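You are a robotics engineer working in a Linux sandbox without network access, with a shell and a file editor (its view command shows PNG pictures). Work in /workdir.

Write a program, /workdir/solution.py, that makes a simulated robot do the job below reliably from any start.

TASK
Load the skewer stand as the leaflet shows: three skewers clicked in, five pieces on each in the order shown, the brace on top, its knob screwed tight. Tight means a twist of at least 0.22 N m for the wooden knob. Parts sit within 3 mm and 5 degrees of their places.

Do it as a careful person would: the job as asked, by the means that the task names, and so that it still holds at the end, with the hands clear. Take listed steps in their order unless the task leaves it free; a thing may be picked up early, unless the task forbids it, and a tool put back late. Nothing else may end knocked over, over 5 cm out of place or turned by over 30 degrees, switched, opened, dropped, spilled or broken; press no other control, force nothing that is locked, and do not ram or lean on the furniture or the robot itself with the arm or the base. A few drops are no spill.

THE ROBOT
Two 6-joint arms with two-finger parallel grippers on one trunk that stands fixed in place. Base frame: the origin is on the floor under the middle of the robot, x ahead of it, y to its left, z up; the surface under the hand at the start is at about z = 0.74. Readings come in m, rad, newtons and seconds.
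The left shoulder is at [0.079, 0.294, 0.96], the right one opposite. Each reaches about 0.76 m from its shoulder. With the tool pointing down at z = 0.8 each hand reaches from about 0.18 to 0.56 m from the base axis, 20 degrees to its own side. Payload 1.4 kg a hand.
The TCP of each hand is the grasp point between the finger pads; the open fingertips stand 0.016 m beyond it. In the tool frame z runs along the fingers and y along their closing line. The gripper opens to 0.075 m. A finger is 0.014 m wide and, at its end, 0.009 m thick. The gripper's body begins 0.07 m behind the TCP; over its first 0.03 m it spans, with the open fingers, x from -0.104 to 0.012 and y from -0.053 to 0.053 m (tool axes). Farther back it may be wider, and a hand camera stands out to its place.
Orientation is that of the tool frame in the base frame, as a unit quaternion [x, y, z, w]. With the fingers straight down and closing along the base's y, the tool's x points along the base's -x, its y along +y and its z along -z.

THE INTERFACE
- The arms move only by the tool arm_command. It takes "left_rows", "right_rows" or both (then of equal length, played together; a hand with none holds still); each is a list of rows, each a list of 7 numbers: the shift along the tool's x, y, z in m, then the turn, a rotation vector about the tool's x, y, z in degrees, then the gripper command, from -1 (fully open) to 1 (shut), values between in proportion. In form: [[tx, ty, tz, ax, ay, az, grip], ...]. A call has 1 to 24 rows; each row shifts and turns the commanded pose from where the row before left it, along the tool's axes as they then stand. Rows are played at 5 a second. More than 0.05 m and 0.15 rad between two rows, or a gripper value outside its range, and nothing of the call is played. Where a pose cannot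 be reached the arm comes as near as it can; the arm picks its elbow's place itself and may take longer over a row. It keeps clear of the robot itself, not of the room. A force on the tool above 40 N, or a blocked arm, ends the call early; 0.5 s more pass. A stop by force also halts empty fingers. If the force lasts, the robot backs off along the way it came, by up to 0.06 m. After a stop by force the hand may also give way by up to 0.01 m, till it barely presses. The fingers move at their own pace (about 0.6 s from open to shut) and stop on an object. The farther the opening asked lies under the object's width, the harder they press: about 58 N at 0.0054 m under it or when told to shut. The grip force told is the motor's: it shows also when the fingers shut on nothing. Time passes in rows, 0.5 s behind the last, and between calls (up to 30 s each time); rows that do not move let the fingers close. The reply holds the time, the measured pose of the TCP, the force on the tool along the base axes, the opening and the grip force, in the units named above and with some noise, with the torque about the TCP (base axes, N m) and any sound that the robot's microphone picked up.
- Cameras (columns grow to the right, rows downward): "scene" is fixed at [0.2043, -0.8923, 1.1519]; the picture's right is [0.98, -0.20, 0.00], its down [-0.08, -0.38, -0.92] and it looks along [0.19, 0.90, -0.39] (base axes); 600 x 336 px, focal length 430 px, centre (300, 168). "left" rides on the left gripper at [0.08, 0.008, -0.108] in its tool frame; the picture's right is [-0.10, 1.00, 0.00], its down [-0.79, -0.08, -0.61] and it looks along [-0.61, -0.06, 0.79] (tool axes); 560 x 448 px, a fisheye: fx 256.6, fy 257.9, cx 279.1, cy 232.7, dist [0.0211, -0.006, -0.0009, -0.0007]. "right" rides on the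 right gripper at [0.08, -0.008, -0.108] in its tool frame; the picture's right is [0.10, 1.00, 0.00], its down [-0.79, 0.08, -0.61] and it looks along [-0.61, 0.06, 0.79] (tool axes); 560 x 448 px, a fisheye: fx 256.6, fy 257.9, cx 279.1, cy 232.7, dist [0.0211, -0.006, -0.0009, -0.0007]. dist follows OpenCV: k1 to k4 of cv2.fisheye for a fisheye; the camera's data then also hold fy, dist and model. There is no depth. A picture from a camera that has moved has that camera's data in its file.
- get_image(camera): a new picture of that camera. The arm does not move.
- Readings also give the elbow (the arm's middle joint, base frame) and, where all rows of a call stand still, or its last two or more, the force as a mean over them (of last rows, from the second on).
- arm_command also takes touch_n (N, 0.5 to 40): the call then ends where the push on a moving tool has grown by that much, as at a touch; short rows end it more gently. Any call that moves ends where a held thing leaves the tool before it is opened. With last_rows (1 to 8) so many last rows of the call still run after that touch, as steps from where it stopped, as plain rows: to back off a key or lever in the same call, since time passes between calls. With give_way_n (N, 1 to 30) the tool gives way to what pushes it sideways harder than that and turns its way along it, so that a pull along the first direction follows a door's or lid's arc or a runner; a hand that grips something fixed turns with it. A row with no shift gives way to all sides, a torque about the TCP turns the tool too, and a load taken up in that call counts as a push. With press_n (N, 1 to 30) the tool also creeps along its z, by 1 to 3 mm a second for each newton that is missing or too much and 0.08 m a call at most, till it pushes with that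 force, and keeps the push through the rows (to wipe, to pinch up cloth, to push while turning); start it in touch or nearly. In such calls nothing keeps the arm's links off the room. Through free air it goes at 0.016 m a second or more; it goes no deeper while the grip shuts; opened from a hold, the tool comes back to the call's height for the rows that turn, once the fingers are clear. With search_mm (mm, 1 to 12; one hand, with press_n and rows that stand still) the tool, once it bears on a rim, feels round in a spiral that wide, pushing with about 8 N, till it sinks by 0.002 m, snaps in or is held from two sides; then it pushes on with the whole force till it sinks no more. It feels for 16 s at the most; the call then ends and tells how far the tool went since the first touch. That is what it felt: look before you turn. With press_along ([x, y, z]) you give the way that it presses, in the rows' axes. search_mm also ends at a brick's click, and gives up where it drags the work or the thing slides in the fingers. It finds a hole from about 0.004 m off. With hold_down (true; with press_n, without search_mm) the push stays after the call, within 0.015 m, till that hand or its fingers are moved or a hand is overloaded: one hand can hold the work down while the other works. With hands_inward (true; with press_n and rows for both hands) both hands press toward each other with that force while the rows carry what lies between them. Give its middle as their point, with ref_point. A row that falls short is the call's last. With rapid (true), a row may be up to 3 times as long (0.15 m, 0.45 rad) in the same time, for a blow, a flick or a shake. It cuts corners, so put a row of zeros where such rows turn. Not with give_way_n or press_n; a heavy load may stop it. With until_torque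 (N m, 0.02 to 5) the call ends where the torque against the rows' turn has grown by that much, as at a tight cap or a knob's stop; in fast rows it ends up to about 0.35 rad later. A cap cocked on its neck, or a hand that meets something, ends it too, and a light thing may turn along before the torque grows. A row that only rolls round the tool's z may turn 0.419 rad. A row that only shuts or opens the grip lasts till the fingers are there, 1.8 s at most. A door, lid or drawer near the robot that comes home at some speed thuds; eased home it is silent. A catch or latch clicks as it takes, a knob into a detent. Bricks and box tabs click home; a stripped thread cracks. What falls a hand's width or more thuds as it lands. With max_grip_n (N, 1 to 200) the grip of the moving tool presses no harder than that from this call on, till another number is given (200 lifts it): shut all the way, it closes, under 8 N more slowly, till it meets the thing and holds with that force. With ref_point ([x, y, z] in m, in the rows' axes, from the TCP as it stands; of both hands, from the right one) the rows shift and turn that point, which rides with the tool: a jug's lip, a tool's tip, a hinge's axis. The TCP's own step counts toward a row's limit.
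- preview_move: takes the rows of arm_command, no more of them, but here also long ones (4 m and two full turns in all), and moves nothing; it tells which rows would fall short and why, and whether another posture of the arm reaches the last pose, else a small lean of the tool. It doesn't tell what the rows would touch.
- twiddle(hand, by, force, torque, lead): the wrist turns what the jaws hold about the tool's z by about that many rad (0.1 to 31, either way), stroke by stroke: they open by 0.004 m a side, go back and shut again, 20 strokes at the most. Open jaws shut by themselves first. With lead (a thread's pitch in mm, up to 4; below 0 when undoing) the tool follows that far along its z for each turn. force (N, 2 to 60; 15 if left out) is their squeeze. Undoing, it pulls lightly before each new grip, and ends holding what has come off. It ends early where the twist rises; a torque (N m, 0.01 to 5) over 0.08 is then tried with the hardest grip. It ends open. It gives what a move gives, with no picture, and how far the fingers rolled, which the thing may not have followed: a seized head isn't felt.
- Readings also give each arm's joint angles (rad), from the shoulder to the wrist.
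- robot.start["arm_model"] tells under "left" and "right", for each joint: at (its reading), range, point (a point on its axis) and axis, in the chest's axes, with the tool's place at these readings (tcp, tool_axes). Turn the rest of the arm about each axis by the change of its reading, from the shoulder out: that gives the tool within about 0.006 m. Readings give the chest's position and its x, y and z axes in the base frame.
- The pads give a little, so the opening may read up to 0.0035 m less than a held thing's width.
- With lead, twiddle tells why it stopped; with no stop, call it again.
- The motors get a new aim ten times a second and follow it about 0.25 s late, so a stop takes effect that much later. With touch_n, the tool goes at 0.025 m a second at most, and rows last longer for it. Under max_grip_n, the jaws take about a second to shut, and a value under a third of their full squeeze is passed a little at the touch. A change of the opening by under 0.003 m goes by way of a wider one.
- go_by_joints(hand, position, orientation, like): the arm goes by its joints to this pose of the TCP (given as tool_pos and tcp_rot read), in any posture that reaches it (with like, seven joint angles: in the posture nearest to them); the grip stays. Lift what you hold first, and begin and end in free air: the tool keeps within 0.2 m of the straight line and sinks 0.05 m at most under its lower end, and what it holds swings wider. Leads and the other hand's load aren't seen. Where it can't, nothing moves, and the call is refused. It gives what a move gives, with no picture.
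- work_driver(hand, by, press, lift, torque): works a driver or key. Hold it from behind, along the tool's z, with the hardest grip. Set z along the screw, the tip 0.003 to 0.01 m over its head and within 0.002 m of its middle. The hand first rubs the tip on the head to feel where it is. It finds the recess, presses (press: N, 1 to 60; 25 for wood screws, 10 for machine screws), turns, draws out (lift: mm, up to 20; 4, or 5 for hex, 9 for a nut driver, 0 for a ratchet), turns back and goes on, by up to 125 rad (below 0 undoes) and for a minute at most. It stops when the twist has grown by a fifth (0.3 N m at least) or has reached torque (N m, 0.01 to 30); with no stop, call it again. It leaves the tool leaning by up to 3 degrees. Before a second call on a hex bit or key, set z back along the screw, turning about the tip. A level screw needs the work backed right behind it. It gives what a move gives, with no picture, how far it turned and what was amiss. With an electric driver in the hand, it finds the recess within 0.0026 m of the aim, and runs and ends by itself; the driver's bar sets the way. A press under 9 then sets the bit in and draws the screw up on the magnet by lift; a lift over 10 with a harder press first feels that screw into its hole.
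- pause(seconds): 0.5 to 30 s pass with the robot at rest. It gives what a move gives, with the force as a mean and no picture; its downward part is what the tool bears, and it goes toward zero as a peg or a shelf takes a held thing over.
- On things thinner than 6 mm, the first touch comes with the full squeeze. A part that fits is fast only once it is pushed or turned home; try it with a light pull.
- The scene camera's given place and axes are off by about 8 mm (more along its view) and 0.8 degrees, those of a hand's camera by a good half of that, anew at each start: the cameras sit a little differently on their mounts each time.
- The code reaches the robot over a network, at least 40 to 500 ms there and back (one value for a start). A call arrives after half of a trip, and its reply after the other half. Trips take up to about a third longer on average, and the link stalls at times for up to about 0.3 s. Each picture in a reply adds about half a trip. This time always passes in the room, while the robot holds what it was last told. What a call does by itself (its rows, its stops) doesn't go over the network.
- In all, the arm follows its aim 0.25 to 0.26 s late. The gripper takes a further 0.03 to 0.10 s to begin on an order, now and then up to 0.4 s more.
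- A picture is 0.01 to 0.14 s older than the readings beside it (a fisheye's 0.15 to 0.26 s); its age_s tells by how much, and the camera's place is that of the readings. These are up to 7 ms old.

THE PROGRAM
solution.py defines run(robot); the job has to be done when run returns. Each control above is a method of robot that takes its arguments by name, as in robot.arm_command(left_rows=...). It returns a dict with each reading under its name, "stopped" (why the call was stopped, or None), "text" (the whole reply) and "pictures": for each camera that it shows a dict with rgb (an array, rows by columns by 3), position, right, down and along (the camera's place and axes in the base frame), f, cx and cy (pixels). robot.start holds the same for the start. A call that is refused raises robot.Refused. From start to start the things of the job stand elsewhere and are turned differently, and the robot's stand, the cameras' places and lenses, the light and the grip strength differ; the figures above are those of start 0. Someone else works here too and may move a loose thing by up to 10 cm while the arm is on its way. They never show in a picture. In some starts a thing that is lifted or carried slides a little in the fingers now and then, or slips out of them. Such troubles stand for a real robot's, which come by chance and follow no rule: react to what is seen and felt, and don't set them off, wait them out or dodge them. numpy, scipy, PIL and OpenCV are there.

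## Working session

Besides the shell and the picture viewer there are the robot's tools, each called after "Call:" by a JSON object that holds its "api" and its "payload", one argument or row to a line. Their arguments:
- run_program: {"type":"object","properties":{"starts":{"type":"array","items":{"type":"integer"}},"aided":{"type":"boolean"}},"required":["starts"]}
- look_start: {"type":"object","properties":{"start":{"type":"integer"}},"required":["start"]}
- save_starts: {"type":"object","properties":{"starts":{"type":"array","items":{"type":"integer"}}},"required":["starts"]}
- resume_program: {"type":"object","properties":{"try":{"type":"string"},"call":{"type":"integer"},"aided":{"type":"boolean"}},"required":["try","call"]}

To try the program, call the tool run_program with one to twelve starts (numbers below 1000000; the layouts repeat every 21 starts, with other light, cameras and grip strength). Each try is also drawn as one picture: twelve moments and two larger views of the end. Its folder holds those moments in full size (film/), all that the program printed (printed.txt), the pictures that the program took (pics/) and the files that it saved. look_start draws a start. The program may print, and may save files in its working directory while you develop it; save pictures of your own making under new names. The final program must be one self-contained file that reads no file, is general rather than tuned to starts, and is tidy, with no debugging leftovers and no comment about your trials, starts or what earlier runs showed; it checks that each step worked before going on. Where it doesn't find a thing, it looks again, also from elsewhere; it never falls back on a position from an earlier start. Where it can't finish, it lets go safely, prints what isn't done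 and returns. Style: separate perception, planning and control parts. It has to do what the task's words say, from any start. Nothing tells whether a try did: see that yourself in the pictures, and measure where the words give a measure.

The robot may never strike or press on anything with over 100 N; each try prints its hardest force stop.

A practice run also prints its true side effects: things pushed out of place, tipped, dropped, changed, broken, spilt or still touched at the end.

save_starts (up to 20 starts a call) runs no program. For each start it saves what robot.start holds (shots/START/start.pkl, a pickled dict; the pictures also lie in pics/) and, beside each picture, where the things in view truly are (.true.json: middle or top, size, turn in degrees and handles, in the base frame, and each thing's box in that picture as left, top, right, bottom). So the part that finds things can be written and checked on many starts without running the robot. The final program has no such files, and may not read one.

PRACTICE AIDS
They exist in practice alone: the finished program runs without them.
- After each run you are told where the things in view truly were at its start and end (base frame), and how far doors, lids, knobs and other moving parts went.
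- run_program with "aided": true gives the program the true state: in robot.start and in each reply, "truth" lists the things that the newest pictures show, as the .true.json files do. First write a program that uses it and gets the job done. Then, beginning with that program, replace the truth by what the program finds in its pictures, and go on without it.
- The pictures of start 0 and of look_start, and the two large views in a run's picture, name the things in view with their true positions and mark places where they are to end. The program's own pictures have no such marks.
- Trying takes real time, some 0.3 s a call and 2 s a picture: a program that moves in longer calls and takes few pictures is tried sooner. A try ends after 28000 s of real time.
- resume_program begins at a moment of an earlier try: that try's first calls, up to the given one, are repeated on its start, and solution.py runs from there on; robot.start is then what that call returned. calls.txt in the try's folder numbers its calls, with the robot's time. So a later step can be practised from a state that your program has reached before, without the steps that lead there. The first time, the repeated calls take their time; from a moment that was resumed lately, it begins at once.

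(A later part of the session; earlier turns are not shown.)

View /workdir/v/a.png

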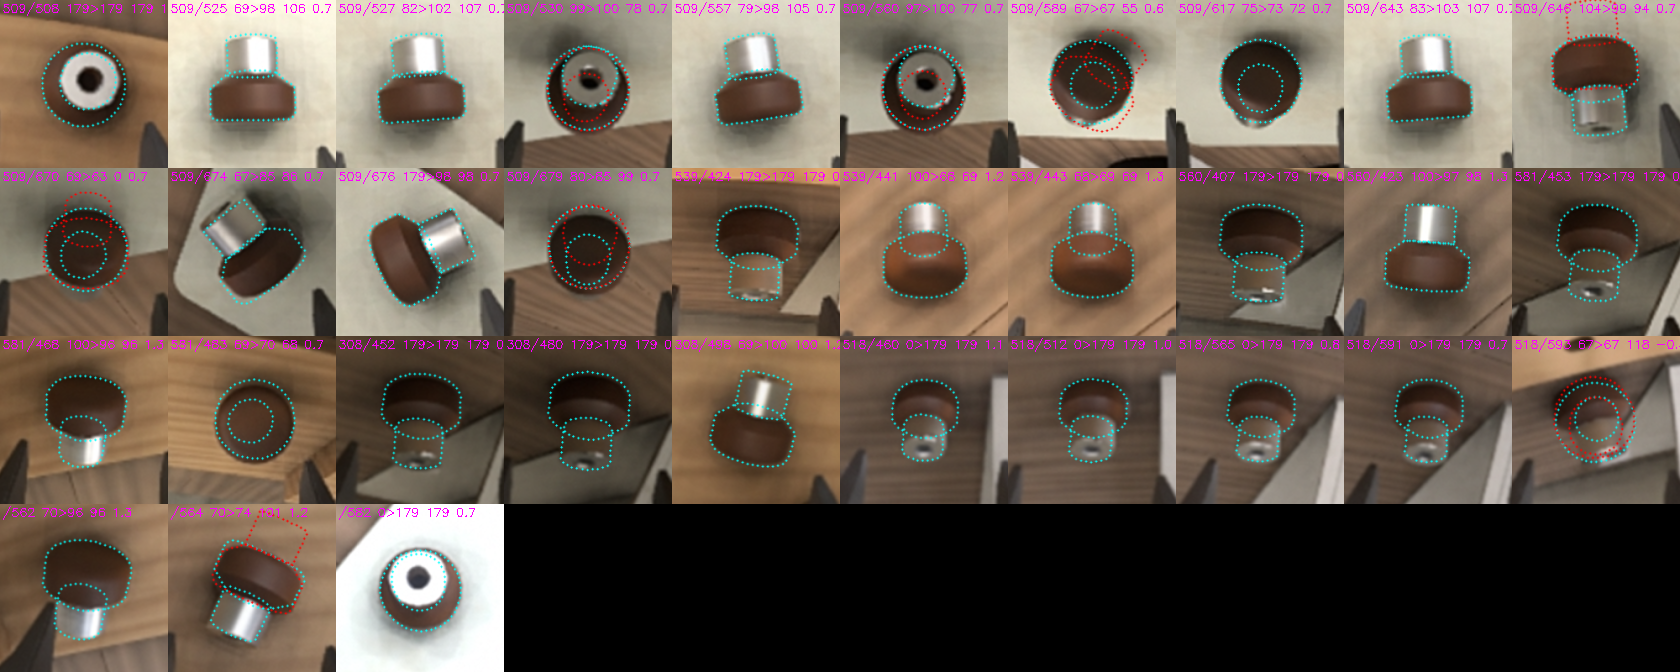

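```bash
cd /workdir/dev; ls; wc -l m*_*.py; cat build.sh
```

```text
_a.py
_e.py
_o0.txt
_o1.txt
_p.py
_res.py
base.py
build.sh
cache
cam.py
dims.py
e4.py
e5.py
e6.py
e7.py
ed.py
edge.py
fallen.py
frompics.py
hov.py
hs.py
ih.py
kin.py
kk.py
kn.py
lib.py
lib0.py
lint.py
m1_geom.py
m2_kin.py
m3_view.py
m4_things.py
m5_plan.py
m6_arm.py
m7_job.py
mkcache.py
mont.py
off.py
old
ov.sh
pose5.pkl
pose5b.pkl
rec.py
res.sh
sh.py
sv.py
t1.py
t10.py
t100.py
t101.py
t102.py
t103.py
t104.py
t105.py
t11.py
t110.py
t12.py
t13.py
t14.py
t15.py
t16.py
t17.py
t18.py
t19.py
t2.py
t20.py
t21.py
t22.py
t23.py
t24.py
t25.py
t26.py
t27.py
t28.py
t29.py
t3.py
t30.py
t31.py
t32.py
t33.py
t4.py
t40.py
t41.py
t42.py
t43.py
t44.py
t45.py
t46.py
t47.py
t48.py
t5.py
t50.py
t51.py
t52.py
t53.py
t54.py
t55.py
t56.py
t57.py
t58.py
t59.py
t6.py
t60.py
t61.py
t62.py
t63.py
t64.py
t65.py
t66.py
t67.py
t68.py
t69.py
t7.py
t70.py
t71.py
t72.py
t73.py
t74.py
t75.py
t76.py
t77.py
t78.py
t79.py
t8.py
t80.py
t81.py
t82.py
t83.py
t84.py
t85.py
t86.py
t87.py
t88.py
t89.py
t9.py
t90.py
t91.py
t92.py
t93.py
t94.py
t95.py
t96.py
t97.py
t98.py
t99.py
u.py
x_block.py
x_drop.py
x_pick.py
x_prev.py
x_res.py
x_touch.py
   141 m1_geom.py
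   105 m2_kin.py
   340 m3_view.py
   950 m4_things.py
   465 m5_plan.py
   224 m6_arm.py
   479 m7_job.py
  2704 total
#!/bin/bash
# build.sh dev [extra dev files...]: modules + recorder + extras -> solution.py;  build.sh: the final program
cd /workdir/dev
if [ $# -gt 0 ]; then shift; cat m[0-9]*.py rec.py "$@" > ../solution.py; else cat m[0-9]*.py | grep -v '#DEV$' > ../solution.py; fi
python -m py_compile ../solution.py && wc -l ../solution.py
```

```bash
cd /workdir/dev; cat m5_plan.py
```

```text
# ======================================================================================
# Planning
# ======================================================================================

HOVER = 50 * MM
LIFT = 30 * MM
OVERHEAD = 22 * MM
LEAD_IN = 5 * MM
LEAST = 1.5 * MM
CHANCE = np.random.default_rng(0)

# The angles (degrees) between the fingers and a thing's axis in the holds.
TILTS = (-40, -30, -20, -10, 0, 10, 18, 25, 32, 38, 44, 48, 52, 57, 64)
CROSSWISE = {**{kind: (-77, -64, -52, 77, 90) for kind in PIECES}, KNOB: (-70, -62, -55, 70, 90),
             SKEWER: (-116, -103, -90, -77, 77, 90, 103, 116, 128)}
# At this angle the camera looks along the thing's axis, and the fingers hide its far end.
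END_ON = -38 * DEG

# The tilts (degrees) at which things may be let go on the table so that they come to rest upright or lying, the best first.
UPRIGHT = {**{kind: (0, 12, 24) for kind in PIECES}, BRACE: (0,), KNOB: (0, 8, 15, 21)}
LYING = {**{kind: (90,) for kind in PIECES}, KNOB: (70, 80, 100), SKEWER: (93, 86, 70, 45)}


def hand_spheres(gap):
    """Spheres (x, y, z, radius) in the tool frame that enclose the fingers, the gripper and its camera."""
    rows = [(11.5, 4.5, -2.5, 2.5, 2), (5, 4.5, -15, 2.5, 3), (-2, 5, -27, 2, 4), (-16, 7, -40, 0, 4),
            (-31, 9, -58, -2, 5), (-47, 12, -72, -5, 5), (-60, 13, -88, -5, 5)]
    fingers = [(x, side * (gap / 2 / MM + r), z, r)
               for z, r, *span in rows for x in np.linspace(*span) for side in (-1, 1)]
    body = [(x, y, -82, 12) for x in np.linspace(-92, 0, 6) for y in np.linspace(-41, 41, 6)]
    back = [(x, y, -105, 20) for x in (-80, -44, -8) for y in (-30, 0, 30)] + [(-44, 0, -140, 40)]
    camera = [(87, 0, -117, 26), (55, 0, -118, 18), (25, 0, -115, 18)]
    return np.array(fingers + body + back + camera) * MM


def carried_spheres(kind, held):
    return np.c_[held.points(kind.pucks[:, :3]), np.hypot(*kind.pucks[:, 3:].T)]


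def upright_pucks(kind, pose):
    """Upright cylinders (x, y, z, radius, half height) that enclose a thing at pose."""
    radius, half = kind.pucks[:, 3:].T
    rise, lean = abs(pose.axis[2]), norm(pose.axis[:2])
    return np.c_[pose.points(kind.pucks[:, :3]), np.hypot(radius, half * lean), half * rise + radius * lean]


class Obstacles:
    """What the arm has to keep clear of: the table, all that is on it, and the room beyond its ends."""

    def __init__(self, scene, without=()):
        stand = np.array([(0, 0, 91, 5, 91), (0, 0, 152, 10, 3)] + [(*at[:2] / MM, 13, 10.5, 13) for at in SOCKETS]) * MM
        pucks = [np.c_[scene.stand.points(stand[:, :3]), stand[:, 3:]]]
        pucks += [upright_pucks(thing.kind, thing.pose) for thing in scene.loose if thing not in without]
        pucks += [upright_pucks(thing.kind, scene.stand @ thing.pose) for thing in scene.fitted]
        self.pucks, self.tray, self.tried = np.vstack(pucks), scene.stand.p, scene.tried
        self.boards = [(pose, np.r_[np.array(BOARD_SIZES[name]) * MM / 2 + 4 * MM, BOARD])
                       for name, pose in scene.boards.items()]
        slope = about(1, -55 * DEG)
        self.boxes = [(Pose([0, 0, 0.4]), (0.165, 0.42, 0.4)), (Pose([0, 0, 1.0]), (0.11, 0.2, 0.4)),
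                      (scene.leaflet @ Pose(slope @ [0.15, 0, -0.05], slope), (0.15, 0.215, 0.05)),
                      (scene.boards["wood"] @ HOLDER, np.r_[HOLDER_SIZE, 22] * MM / 2)]
        self.boxes += [(scene.table @ Pose([0, end * (TABLE_SIZE[1] * MM / 2 + 0.33), 0]), (1, 0.3, 1)) for end in (-1, 1)]
        if not scene.brace_on_peg():
            self.boxes.append((scene.boards["wood"] @ PEG, (0.012, 0.012, 0.02)))

    @staticmethod
    def _from_boxes(boxes, points):
        outside = np.array([abs((points - pose.p) @ pose.R) - half for pose, half in boxes])
        return (norm(np.maximum(outside, 0)) + np.minimum(outside.max(-1), 0)).min(0)

    def gaps(self, centres, radii):
        """For each set of spheres, its least distance from the floor and from everything else."""
        x, y, z = np.moveaxis(centres, -1, 0).astype(np.float32)
        radius, height = np.hypot(x - self.tray[0], y - self.tray[1]), z - TABLE
        floor = np.minimum(height - TRAY * (radius < 0.104), self._from_boxes(self.boards, centres))
        rim = np.hypot(radius - 0.104, np.maximum(height - 0.0145, 0)) - 0.004
        rest = np.minimum(rim, self._from_boxes(self.boxes, centres))
        low, high = centres.reshape(-1, 3).min(0) - 0.09, centres.reshape(-1, 3).max(0) + 0.09
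        extent = self.pucks[:, [3, 3, 4]]
        near = np.all((self.pucks[:, :3] + extent > low) & (self.pucks[:, :3] - extent < high), 1)
        for px, py, pz, radius, half in self.pucks[near].astype(np.float32):
            out, over = np.sqrt((x - px) ** 2 + (y - py) ** 2) - radius, abs(z - pz) - half
            rest = np.minimum(rest, np.where((out > 0) & (over > 0), np.sqrt(out ** 2 + over ** 2), np.maximum(out, over)))
        return (floor - radii).min(-1), (rest - radii).min(-1)

    def arm_gaps(self, kin, q, spheres):
        centres = np.concatenate([kin.true_pose(q).points(spheres[:, :3]), kin.forearm(q)], -2)
        return self.gaps(centres, np.r_[spheres[:, 3], [0.042] * 6])


def via_postures(kin, ends):
    """Postures that a route may pass through: the ends, lifted and drawn in, and a scatter between them."""
    tools = kin.true_pose(ends)
    inward = unit((kin.base - tools.p) * [1, 1, 0])
    shifts = np.array([rise * UP + back * inward for rise in (0.02, 0.05, 0.1, 0.16, 0.23) for back in (0, 0.05, 0.12)])
    lifted, room = kin.readings_for(tools[None].shifted(shifts))
    blend = np.clip(CHANCE.uniform(-0.3, 1.3, (250, 1)), 0, 1)
    scatter = CHANCE.normal([0, -0.2, -0.1, 0, 0, 0], [0.2, 0.25, 0.3, 0.3, 0.1, 0.1], (250, 6))
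    scatter += ends[0] + blend * (ends[1] - ends[0])
    usable = (kin.inverse(kin.forward(scatter))[1] > 0.1) & (kin.forward(scatter).axis[:, 2] < -0.2)
    return np.vstack([ends, lifted[room > 0.05], scatter[usable]])


def route(kin, start, goal, obstacles, spheres, margin):
    """Postures by which the arm gets from start to goal, or None.

    Away from the ends it keeps the margin, and twice that over the floor, where something unseen may lie.
    """
    ends = np.array([start, goal])
    tight, places = np.array(obstacles.arm_gaps(kin, ends, spheres)) - 2 * MM, kin.true_pose(ends).p
    margins, from_body = np.array([[2 * margin], [margin]]), min(*kin.body_gap(ends), 8 * MM) - 2 * MM

    def free(q):
        away = norm(kin.true_pose(q).p[:, None] - places)
        least = np.minimum((tight[:, None] + 9 * margin * away).min(-1), margins)
        return np.all(obstacles.arm_gaps(kin, q, spheres) > least, 0) & (kin.body_gap(q) > from_body)

    nodes = via_postures(kin, ends)
    nodes = nodes[free(nodes) | (np.arange(len(nodes)) < 2)]
    points = kin.true_pose(nodes).p
    lengths = 0.05 + norm(points[:, None] - points) + 0.1 * abs(nodes[:, None] - nodes).max(-1)
    checked = set()
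    for _ in range(700):
        before = dijkstra(lengths, indices=1, return_predecessors=True)[1]
        way = [0]
        while way[-1] > 1 or len(way) == 1:
            way.append(before[way[-1]])
        if way[-1] < 0:
            break
        for a, b in zip(way, way[1:]):
            if (a, b) not in checked and not free(np.linspace(nodes[a], nodes[b], int(lengths[a, b] / 0.015))).all():
                lengths[a, b] = lengths[b, a] = np.inf
                break
            checked.add((a, b))
        else:
            return nodes[way[1:]]
    return None


def strain(kin, obstacles, stops, spheres, least=LEAST):
    """What it costs to pass through tool poses (the last array dimension); infinite where it can't be done."""
    q, room = kin.readings_for(stops)
    room = room.min(-1)
    cost = np.full(room.shape, np.inf)
    within = (room > 0.04 + 10 * least) & (stops.axis[..., 0, 2] < -0.2)
    if within.any():
        batches = np.array_split(q[within], 1 + q[within].size // 2400)
        floor, rest = np.hstack([np.min(obstacles.arm_gaps(kin, batch, spheres), -1) for batch in batches])
        cost[within] = np.where(np.minimum(floor, rest) > least, 0, np.inf) + (
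            ramp(room[within], 0.4, 0.05) ** 2 + ramp(room[within], 0.12, 0.06) + 1.5 * kin.stretch(q[within]).max(-1) ** 2
            + 0.3 * ramp(floor, 0.008, 0) + 3 * ramp(rest, 0.012, 0) ** 2
            + 0.05 * np.sum((q[within][:, 0, 4:] - Kinematics.SQUARE[4:]) ** 2, -1))
    return cost


def holds(kind, makeshift=False):
    """Tool poses in a thing's own frame that grip it, and a cost for each.

    Makeshift holds, crosswise or with the very fingertips, only serve to move a thing to a better place on the table.
    A skewer that is held from the side pivots easily, so it is best held near its collar. The knob's place in the jaws
    is hard to tell from the side.
    """
    sectors = np.arange(0, 120, 15) * DEG if kind is BRACE else [0.0]
    tilts = np.r_[TILTS, CROSSWISE.get(kind, ()) if makeshift else ()] * DEG
    shorts = [0, 7 * MM] if makeshift and kind in PIECES else [0.0]
    tilt, tip, azimuth, short = (a.ravel() for a in np.meshgrid(tilts, kind.tips, sectors, shorts))
    R = leaning(azimuth, tilt)
    height = tip + 6 * MM * np.cos(tilt) + 7 * MM * abs(np.sin(tilt))
    hold = backed_off(Pose(height[:, None] * UP - R @ ANCHOR, R), short[:, None])
    cost = (tilt / (50 * DEG)) ** 2 + 2 * ramp(abs(tilt), 50 * DEG, 64 * DEG)
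    cost = np.where(np.isin(tilt, np.array(TILTS) * DEG), cost, 0.5 + abs(np.cos(tilt)))
    low = (abs(tilt) > 50 * DEG) & (kind is SKEWER)
    cost += 20 * abs(tip - np.where(low, 40 * MM, kind.tips[0])) + 2 * (short > 0)
    if kind is SKEWER:
        tip_clear = hold.inverse().point(SKEWER_LENGTH * UP)[:, 2] > -64 * MM
        usable = tip_clear & (abs(tilt - END_ON) > 30 * DEG)
        return backed_off(hold, -3 * MM * (abs(tilt) > 45 * DEG)[:, None])[usable], cost[usable]
    if kind is KNOB:
        cost += 5 * (tilt > 35 * DEG) * (not makeshift)
        from_below = Pose(-3 * MM * UP, about(0, np.pi)) @ hold
        return Pose(np.vstack([hold.p, from_below.p]), np.vstack([hold.R, from_below.R])), np.tile(cost, 2)
    if kind in PIECES:
        covered = kind.height / 2 - tip - short * np.cos(tilt)
        return hold[covered > 5 * MM], (cost + 2 * ramp(covered, 11.5 * MM, 6.5 * MM))[covered > 5 * MM]
    return hold, cost


def squared(kind, held, gap):
    """A thing's pose in the tool frame once the jaws have centred it and, as far as their gap tells, laid it square."""
    gripped = held.inverse().point(ANCHOR) * UP
    R = turn_onto(held.axis, held.axis * [1, 0, 1]) @ held.R
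    if kind in PIECES and kind.symmetry:
        turns = np.arange(-45, 46, 3) * DEG
        spans = np.ptp((R @ about(2, turns))[:, 1] @ kind.body.T, axis=1)
        R = R @ about(2, turns[(abs(spans - MM - gap) + 0.003 * abs(turns)).argmin()])
    return Pose(held.point(gripped) * [1, 0, 1] - R @ gripped, R)


def backed_off(tool, distance):
    return tool.shifted(-distance * tool.axis)


def grasping(kin, obstacles, kind, grasps, least=LEAST):
    """What it costs to come in along the fingers, to grip and to lift; more for a grasp that has failed again and again.

    A lying skewer is so thin that both fingertips have to go right down to what it lies on, before the gripper's body does.
    """
    rises = np.outer([6 * MM * (kind is SKEWER), 0, 0, LIFT], UP)
    shallow = (grasps.p[..., 2] < TABLE + 0.035) & (angle_between(grasps.axis, -UP) > 32 * DEG)
    uneven = (8 * abs(grasps.R[..., 2, 1]) + 6 * shallow) * (kind is SKEWER)
    stops = backed_off(grasps[..., None], np.array([0, 0.4, 1, 0])[:, None] * HOVER)
    tries = sum((norm(grasps.p - tried.p) < 0.02) & (np.sum(grasps.R * tried.R, (-1, -2)) > 2.85) for tried in obstacles.tried)
    cost = strain(kin, obstacles, stops.shifted(rises), hand_spheres(kind.opening), least)
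    return cost + uneven + 1.5 * np.maximum(tries - 1, 0)


def picking(kin, obstacles, thing, hold):
    """For each hold, the best tool pose that takes the thing so, and its cost.

    Where room is short, the open jaws may stand off centre round the thing, and graze what is beside it.
    """
    kind = thing.kind
    grasps = (thing.pose @ kind.sides)[None] @ hold[:, None]
    costs = grasping(kin, obstacles, kind, grasps) + kind.skews
    for tight in [grasps @ Pose([0, aside * MM, 0]) for aside in (0, -3.5, 3.5) if costs.min() > 3]:
        cost = grasping(kin, obstacles, kind, tight, -LEAST / 2) + kind.skews + 2
        grasps.p[cost < costs], costs = tight.p[cost < costs], np.minimum(cost, costs)
    return grasps[np.arange(len(costs)), costs.argmin(1)], costs.min(1)


# Where a thing is to go. ways holds its poses, by alternative and by stop on the way down, and costs what
# it costs to let go there. On the stand, seat is its last pose in the stand's frame and mouth the height
# at which its foot meets its mate; on the table both are None.
Goal = collections.namedtuple("Goal", "ways costs seat mouth")


def placing(kin, obstacles, kind, hold, goal, least=LEAST):
    """For each hold, the thing's first and last pose on its best way to the goal, and the cost."""
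    stops = goal.ways[None] @ hold[:, None, None]
    costs = strain(kin, obstacles, stops[..., None], hand_spheres(kind.opening), least)
    costs = np.maximum.accumulate(costs, -1) + goal.costs
    way, stop = np.unravel_index(costs.reshape(len(costs), -1).argmin(1), costs.shape[1:])
    return goal.ways[way, 0], goal.ways[way, stop], costs.min((1, 2))


def stand_goal(scene, kind, at, mouth, rises, turns=0.0):
    """The goal with its seat at a point of the stand; the thing may be let go at the given rises above it."""
    entry = mouth - at[2] - kind.foot[2]
    heights = [entry + OVERHEAD * (2 if kind is SKEWER else 1), entry - LEAD_IN, *rises]
    stops = Pose(np.outer(heights, UP), about(2, np.asarray(turns)))
    ways = (scene.stand @ Pose(at) @ spins(kind.symmetry * (kind is BRACE)))[:, None] @ stops[None]
    return Goal(ways, np.r_[np.inf, np.inf, 15 * np.array(rises)], Pose(at), mouth)


def open_goals(scene, kind):
    """The places on the stand at which a thing of the kind is still wanted."""
    goals, tip = [], COLLAR_TOP + SKEWER_LENGTH
    for at in scene.seats(kind):
        if kind in PIECES:
            threaded = tip - at[2] - kind.height / 2 - 8 * MM
            goals.append(stand_goal(scene, kind, at, tip, np.linspace(threaded, max(threaded - 0.06, 4 * MM), 5)))
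        elif kind is KNOB:
            goal = stand_goal(scene, kind, at, STUD_TOP, [7.5 * MM] * 3, np.array([0, 0, -30, -60, -90]) * DEG)
            goals.append(goal._replace(costs=np.r_[[np.inf] * 4, 0]))
        else:
            goals.append(stand_goal(scene, kind, at, STUD_TOP if kind is BRACE else SOCKET_TOP, [0]))
    return goals


def lowest(kind, R):
    """The height of a thing's lowest point over its origin, in the attitudes R."""
    return (R[..., 2, :] @ np.vstack([kind.body, kind.foot]).T).min(-1)


def free_places(scene, obstacles, reach):
    """Places on the table or on a board with level room for reach all round, the roomiest first."""
    spots, places = [], []
    for x, y in itertools.product(np.arange(0.22 + reach, 0.58, 0.035), np.arange(-0.53 + reach, 0.4, 0.035)):
        at = np.array([x, y, TABLE])
        at[2], distance = scene.levels(at)[-1], norm((at - scene.stand.p)[:2])
        room = obstacles.gaps(np.array([[at + 0.015 * UP]]), reach)[1][0]
        level = abs(scene.over_edge(at)) > min(reach, 0.03) + 0.005 and scene.off_table(at) < -reach - 0.045
        if level and room > 0.012 and distance > 0.11:
            spots.append((min(room, 0.06) - 0.2 * distance, at))
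    for _, at in sorted(spots, key=lambda spot: -spot[0]):
        places += [at] * all(norm(at - other) > 0.06 for other in places)
    return places[:20]


def table_goals(scene, kind, without=(), lying=False):
    """The ways to set a thing down at each free place.

    A skewer needs room only along the line on which it will lie, best on the table: a board may shift as it is taken again.
    """
    tilts = np.array((LYING if lying or kind is SKEWER else UPRIGHT)[kind]) * DEG
    attitudes = (spins(0).R[:, None] @ about(1, np.union1d(tilts, -tilts))).reshape(-1, 3, 3)
    costs = 3 * abs(angle_between(attitudes[..., 2], UP) - tilts[0])[:, None] + [np.inf, 0]
    middle = (kind.body[:, 2].max() + kind.body[:, 2].min()) / 2 * UP
    origins = -(attitudes @ middle) * [1, 1, 0] - np.outer(lowest(kind, attitudes), UP)
    obstacles, goals = Obstacles(scene, without), []
    for at in free_places(scene, obstacles, 0.025 if kind is SKEWER else norm(kind.body - middle).max()):
        clear, unsure = np.ones(len(attitudes), bool), np.zeros((len(attitudes), 1))
        if kind is SKEWER:
            lines = at + 0.012 * UP + unit(attitudes[:, None, :, 2] * [1, 1, 0]) * np.linspace(-0.09, 0.09, 13)[:, None]
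            floor, rest = obstacles.gaps(lines, 0.009)
            clear = (floor > 0) & (rest > 0.008) & (scene.off_table(lines).max(-1) < -0.04)
            unsure += (at[2] > TABLE) + np.ptp(np.sign(scene.over_edge(lines)), axis=-1, keepdims=True) / 2
        if clear.any():
            ways = Pose(at + origins, attitudes)[clear][:, None].shifted(np.outer([LIFT, 0], UP))
            goals.append(Goal(ways, (costs + unsure)[clear], None, None))
    return goals


def rested(kind, pose):
    """How a thing comes to rest that is let go on the table at pose."""
    rests = np.r_[[0] * (kind in UPRIGHT), SIDE_RESTS.get(kind, ())] * DEG
    tilt = rests[abs(rests - angle_between(pose.axis, UP)).argmin()]
    R = turn_onto(pose.axis, np.cos(tilt) * UP + np.sin(tilt) * unit(pose.axis * [1, 1, 0])) @ pose.R
    return Pose(pose.p + (lowest(kind, pose.R) - lowest(kind, R)) * UP, R)


# One hand takes thing with the tool at grasp, that is by hold, and lets go of it at the pose end of goal.
Transfer = collections.namedtuple("Transfer", "cost side thing grasp hold goal end")


def transfers(kins, scene, things, goals, without=()):
    """For each pair of a thing and the index of a goal, the cheapest transfer, where there is any."""
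    kind, found = things[0].kind, {}
    hold, awkward = holds(kind, makeshift=goals[0].seat is None)
    for side, kin in kins.items():
        picks = [picking(kin, Obstacles(scene, [thing, *without]), thing, hold) for thing in things]
        usable = np.flatnonzero(np.any([np.isfinite(cost) for _, cost in picks], 0))
        for index, goal in enumerate(goals if len(usable) else ()):
            gone = things if len(things) == 1 else []
            _, ends, place = placing(kin, Obstacles(scene, [*gone, *without]), kind, hold[usable], goal)
            for thing, (grasps, pick) in zip(things, picks):
                total = (awkward + pick)[usable] + place
                best = total.argmin()
                if total[best] < found.get((thing, index), [np.inf])[0]:
                    found[thing, index] = Transfer(total[best], side, thing, grasps[usable[best]], hold[usable[best]],
                                                   goal, ends[best])
    return found


def cheapest(options):
    return min(filter(None, options), key=lambda option: option.cost, default=None)


def direct_transfer(kins, scene, things, goals):
    """The first step of the cheapest way to bring things to goals, each with one hand and one grip, or None."""
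    found = transfers(kins, scene, things, goals)
    slots = [*range(len(goals)), *[None] * (len(things) - len(goals))]
    plans = [[found[pair] for pair in zip(things, order) if pair in found] for order in set(itertools.permutations(slots))]
    return cheapest(min(plans, key=lambda plan: sum(step.cost - 20 for step in plan)))


def detour(kins, scene, thing, goals):
    """The cheapest transfer to a place on the table from which the thing can go on to one of the goals, or None.

    A knob has to stand upright before it goes on. One on its head is turned over in two goes, by way of its side.
    """
    kind, best = thing.kind, None
    upturned, lying = kind is KNOB and thing.pose.axis[2] < -0.5, kind in LYING and abs(thing.pose.axis[2]) < 0.5
    upright = [] if kind is SKEWER else table_goals(scene, kind, [thing])
    places = upright * (not upturned) + (table_goals(scene, kind, [thing], lying=True) if upturned or lying else [])
    firsts = transfers(kins, scene, [thing], places).values() if places else []
    for first in sorted(firsts, key=lambda first: first.cost):
        if best and best.cost < first.cost + 1:
            break
        put = Thing(kind, rested(kind, first.end))
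        unready = kind is KNOB and put.pose.axis[2] < 0.9
        onward = cheapest(transfers(kins, scene, [put], upright[:8] if unready else goals, [thing]).values())
        if onward:
            best = cheapest([best, first._replace(cost=first.cost + onward.cost + 2 * (unready and not upturned))])
    return best


def clearing(kins, scene, thing):
    """A transfer that takes away the nearest piece or the knob that hinders the taking of a thing, or None."""
    near = sorted((other for other in scene.loose if other is not thing and other.kind.skin),
                  key=lambda other: norm(other.pose.p - thing.pose.p))[:4]

    def ways(gone):
        return sum(np.isfinite(picking(kin, Obstacles(scene, [thing, *gone]), thing, holds(thing.kind)[0])[1]).sum()
                   for kin in kins.values())

    for other in sorted(near, key=lambda other: -ways([other])):
        if ways(near) > ways([]):
            away = cheapest(transfers(kins, scene, [other], table_goals(scene, other.kind)[:8]).values())
            if away:
                return away
    return None


def next_transfer(kins, scene, kind):
    """What to move next so that a thing of the kind gets to the stand, or None."""
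    things, goals = scene.of_kind(kind), open_goals(scene, kind)
    best = direct_transfer(kins, scene, things, goals) if things else None
    if best:
        failures = sum(norm(tried.p - best.grasp.p) < 0.025 for tried in scene.tried)
        best = best._replace(cost=best.cost + max(failures - 1, 0) + 10 * (kind is KNOB and best.thing.pose.axis[2] < 0.9))
    if best is None or best.cost > 4.5:
        detours = [detour(kins, scene, thing, goals) for thing in ([best.thing] if best else things)]
        best = cheapest([best and best._replace(cost=best.cost - 1), *detours])
    return best or cheapest(clearing(kins, scene, thing) for thing in things)


def straying(kins, at):
    """How far a place for the stand lies outside the zone in which both hands work well on it."""
    return max(0.275 - at[0], at[0] - 0.5, *(norm((at - kin.base)[:2]) - 0.585 for kin in kins.values()))


def tray_passes(scene, end):
    """Whether the stand's tray has a free way to the pose end, and bare table there."""
    rim = scene.stand.toward(end, np.linspace(0, 1, 9)).points(0.1 * heading(np.arange(48) * np.pi / 24) + 0.012 * UP)
    floor, rest = Obstacles(scene.with_stand_at(end.shifted([-9, 0, 0]))).gaps(rim, 0.008)
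    return scene.off_table(end.p) < -0.12 and floor[-1] > 3 * MM and rest.min() > min(rest[0] - MM, 6 * MM)


def stand_transfer(kins, scene, end):
    """The cheapest transfer that carries the stand by its stud to the pose end, or None."""
    hold, awkward = holds(STUD)
    usable = np.split(np.arange(len(awkward)), 2)[not scene.lacking(BRACE)]
    hold, options = STUD.twins[None] @ hold[usable][:, None], []
    stops = scene.stand.toward(end, [0, 0.5, 1])
    for side, kin in kins.items():
        cost = awkward[usable, None] + sum(grasping(kin, Obstacles(scene.with_stand_at(stops[i])), STUD, stops[i] @ hold)
                                           for i in range(3))
        best = np.unravel_index(cost.argmin(), cost.shape)
        if np.isfinite(cost[best]):
            options.append(Transfer(cost[best], side, Thing(STUD, scene.stand), scene.stand @ hold[best], hold[best],
                                    None, end))
    return cheapest(options)


def homing(kins, free, scene):
    """A transfer by one of the free arms that brings the stand back within good reach, if it has been moved from there."""
    def cost(shift):
        return 4 * max(straying(kins, scene.stand.p + shift) + 0.03, 0) + norm(shift)

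    if straying(kins, scene.stand.p) < 0 or not scene.lacking(KNOB):
        return None
    shifts = sorted(np.mgrid[-8:9, -8:9, 0:1].reshape(3, -1).T * 0.015, key=cost)
    ends = (scene.stand.shifted(shift) for shift in shifts if cost(shift) < cost(np.zeros(3)) - 0.05)
    ends = itertools.islice((end for end in ends if tray_passes(scene, end)), 8)
    return next(filter(None, (stand_transfer(free, scene, end) for end in ends)), None)


def best_stroke(kins, scene, knob):
    """The hand, its first pose and the angle of the longest clockwise stroke round the knob, or None."""
    azimuths, best = np.arange(270, -271, -10) * DEG, (0.0, None)
    obstacles, spheres = Obstacles(scene), hand_spheres(KNOB.opening)
    for (side, kin), tilt in itertools.product(kins.items(), np.arange(0, 31, 5) * DEG):
        R = leaning(azimuths, tilt)
        tools = Pose(knob - 7 * MM * UP - R @ ANCHOR, R)
        usable = np.isfinite(strain(kin, obstacles, tools[:, None].shifted(np.outer([0, -0.008, 0.02], UP)), spheres))
        edges = np.flatnonzero(np.diff(np.r_[0, usable, 0])).reshape(-1, 2)
        for first, after in edges:
            spare = max(0, after - first - 20) // 2
            angle = azimuths[first + spare] - azimuths[after - 1 - spare]
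            if angle - 2 * tilt > best[0]:
                best = (angle - 2 * tilt, (side, tools[first + spare], angle))
    return best[1]
```

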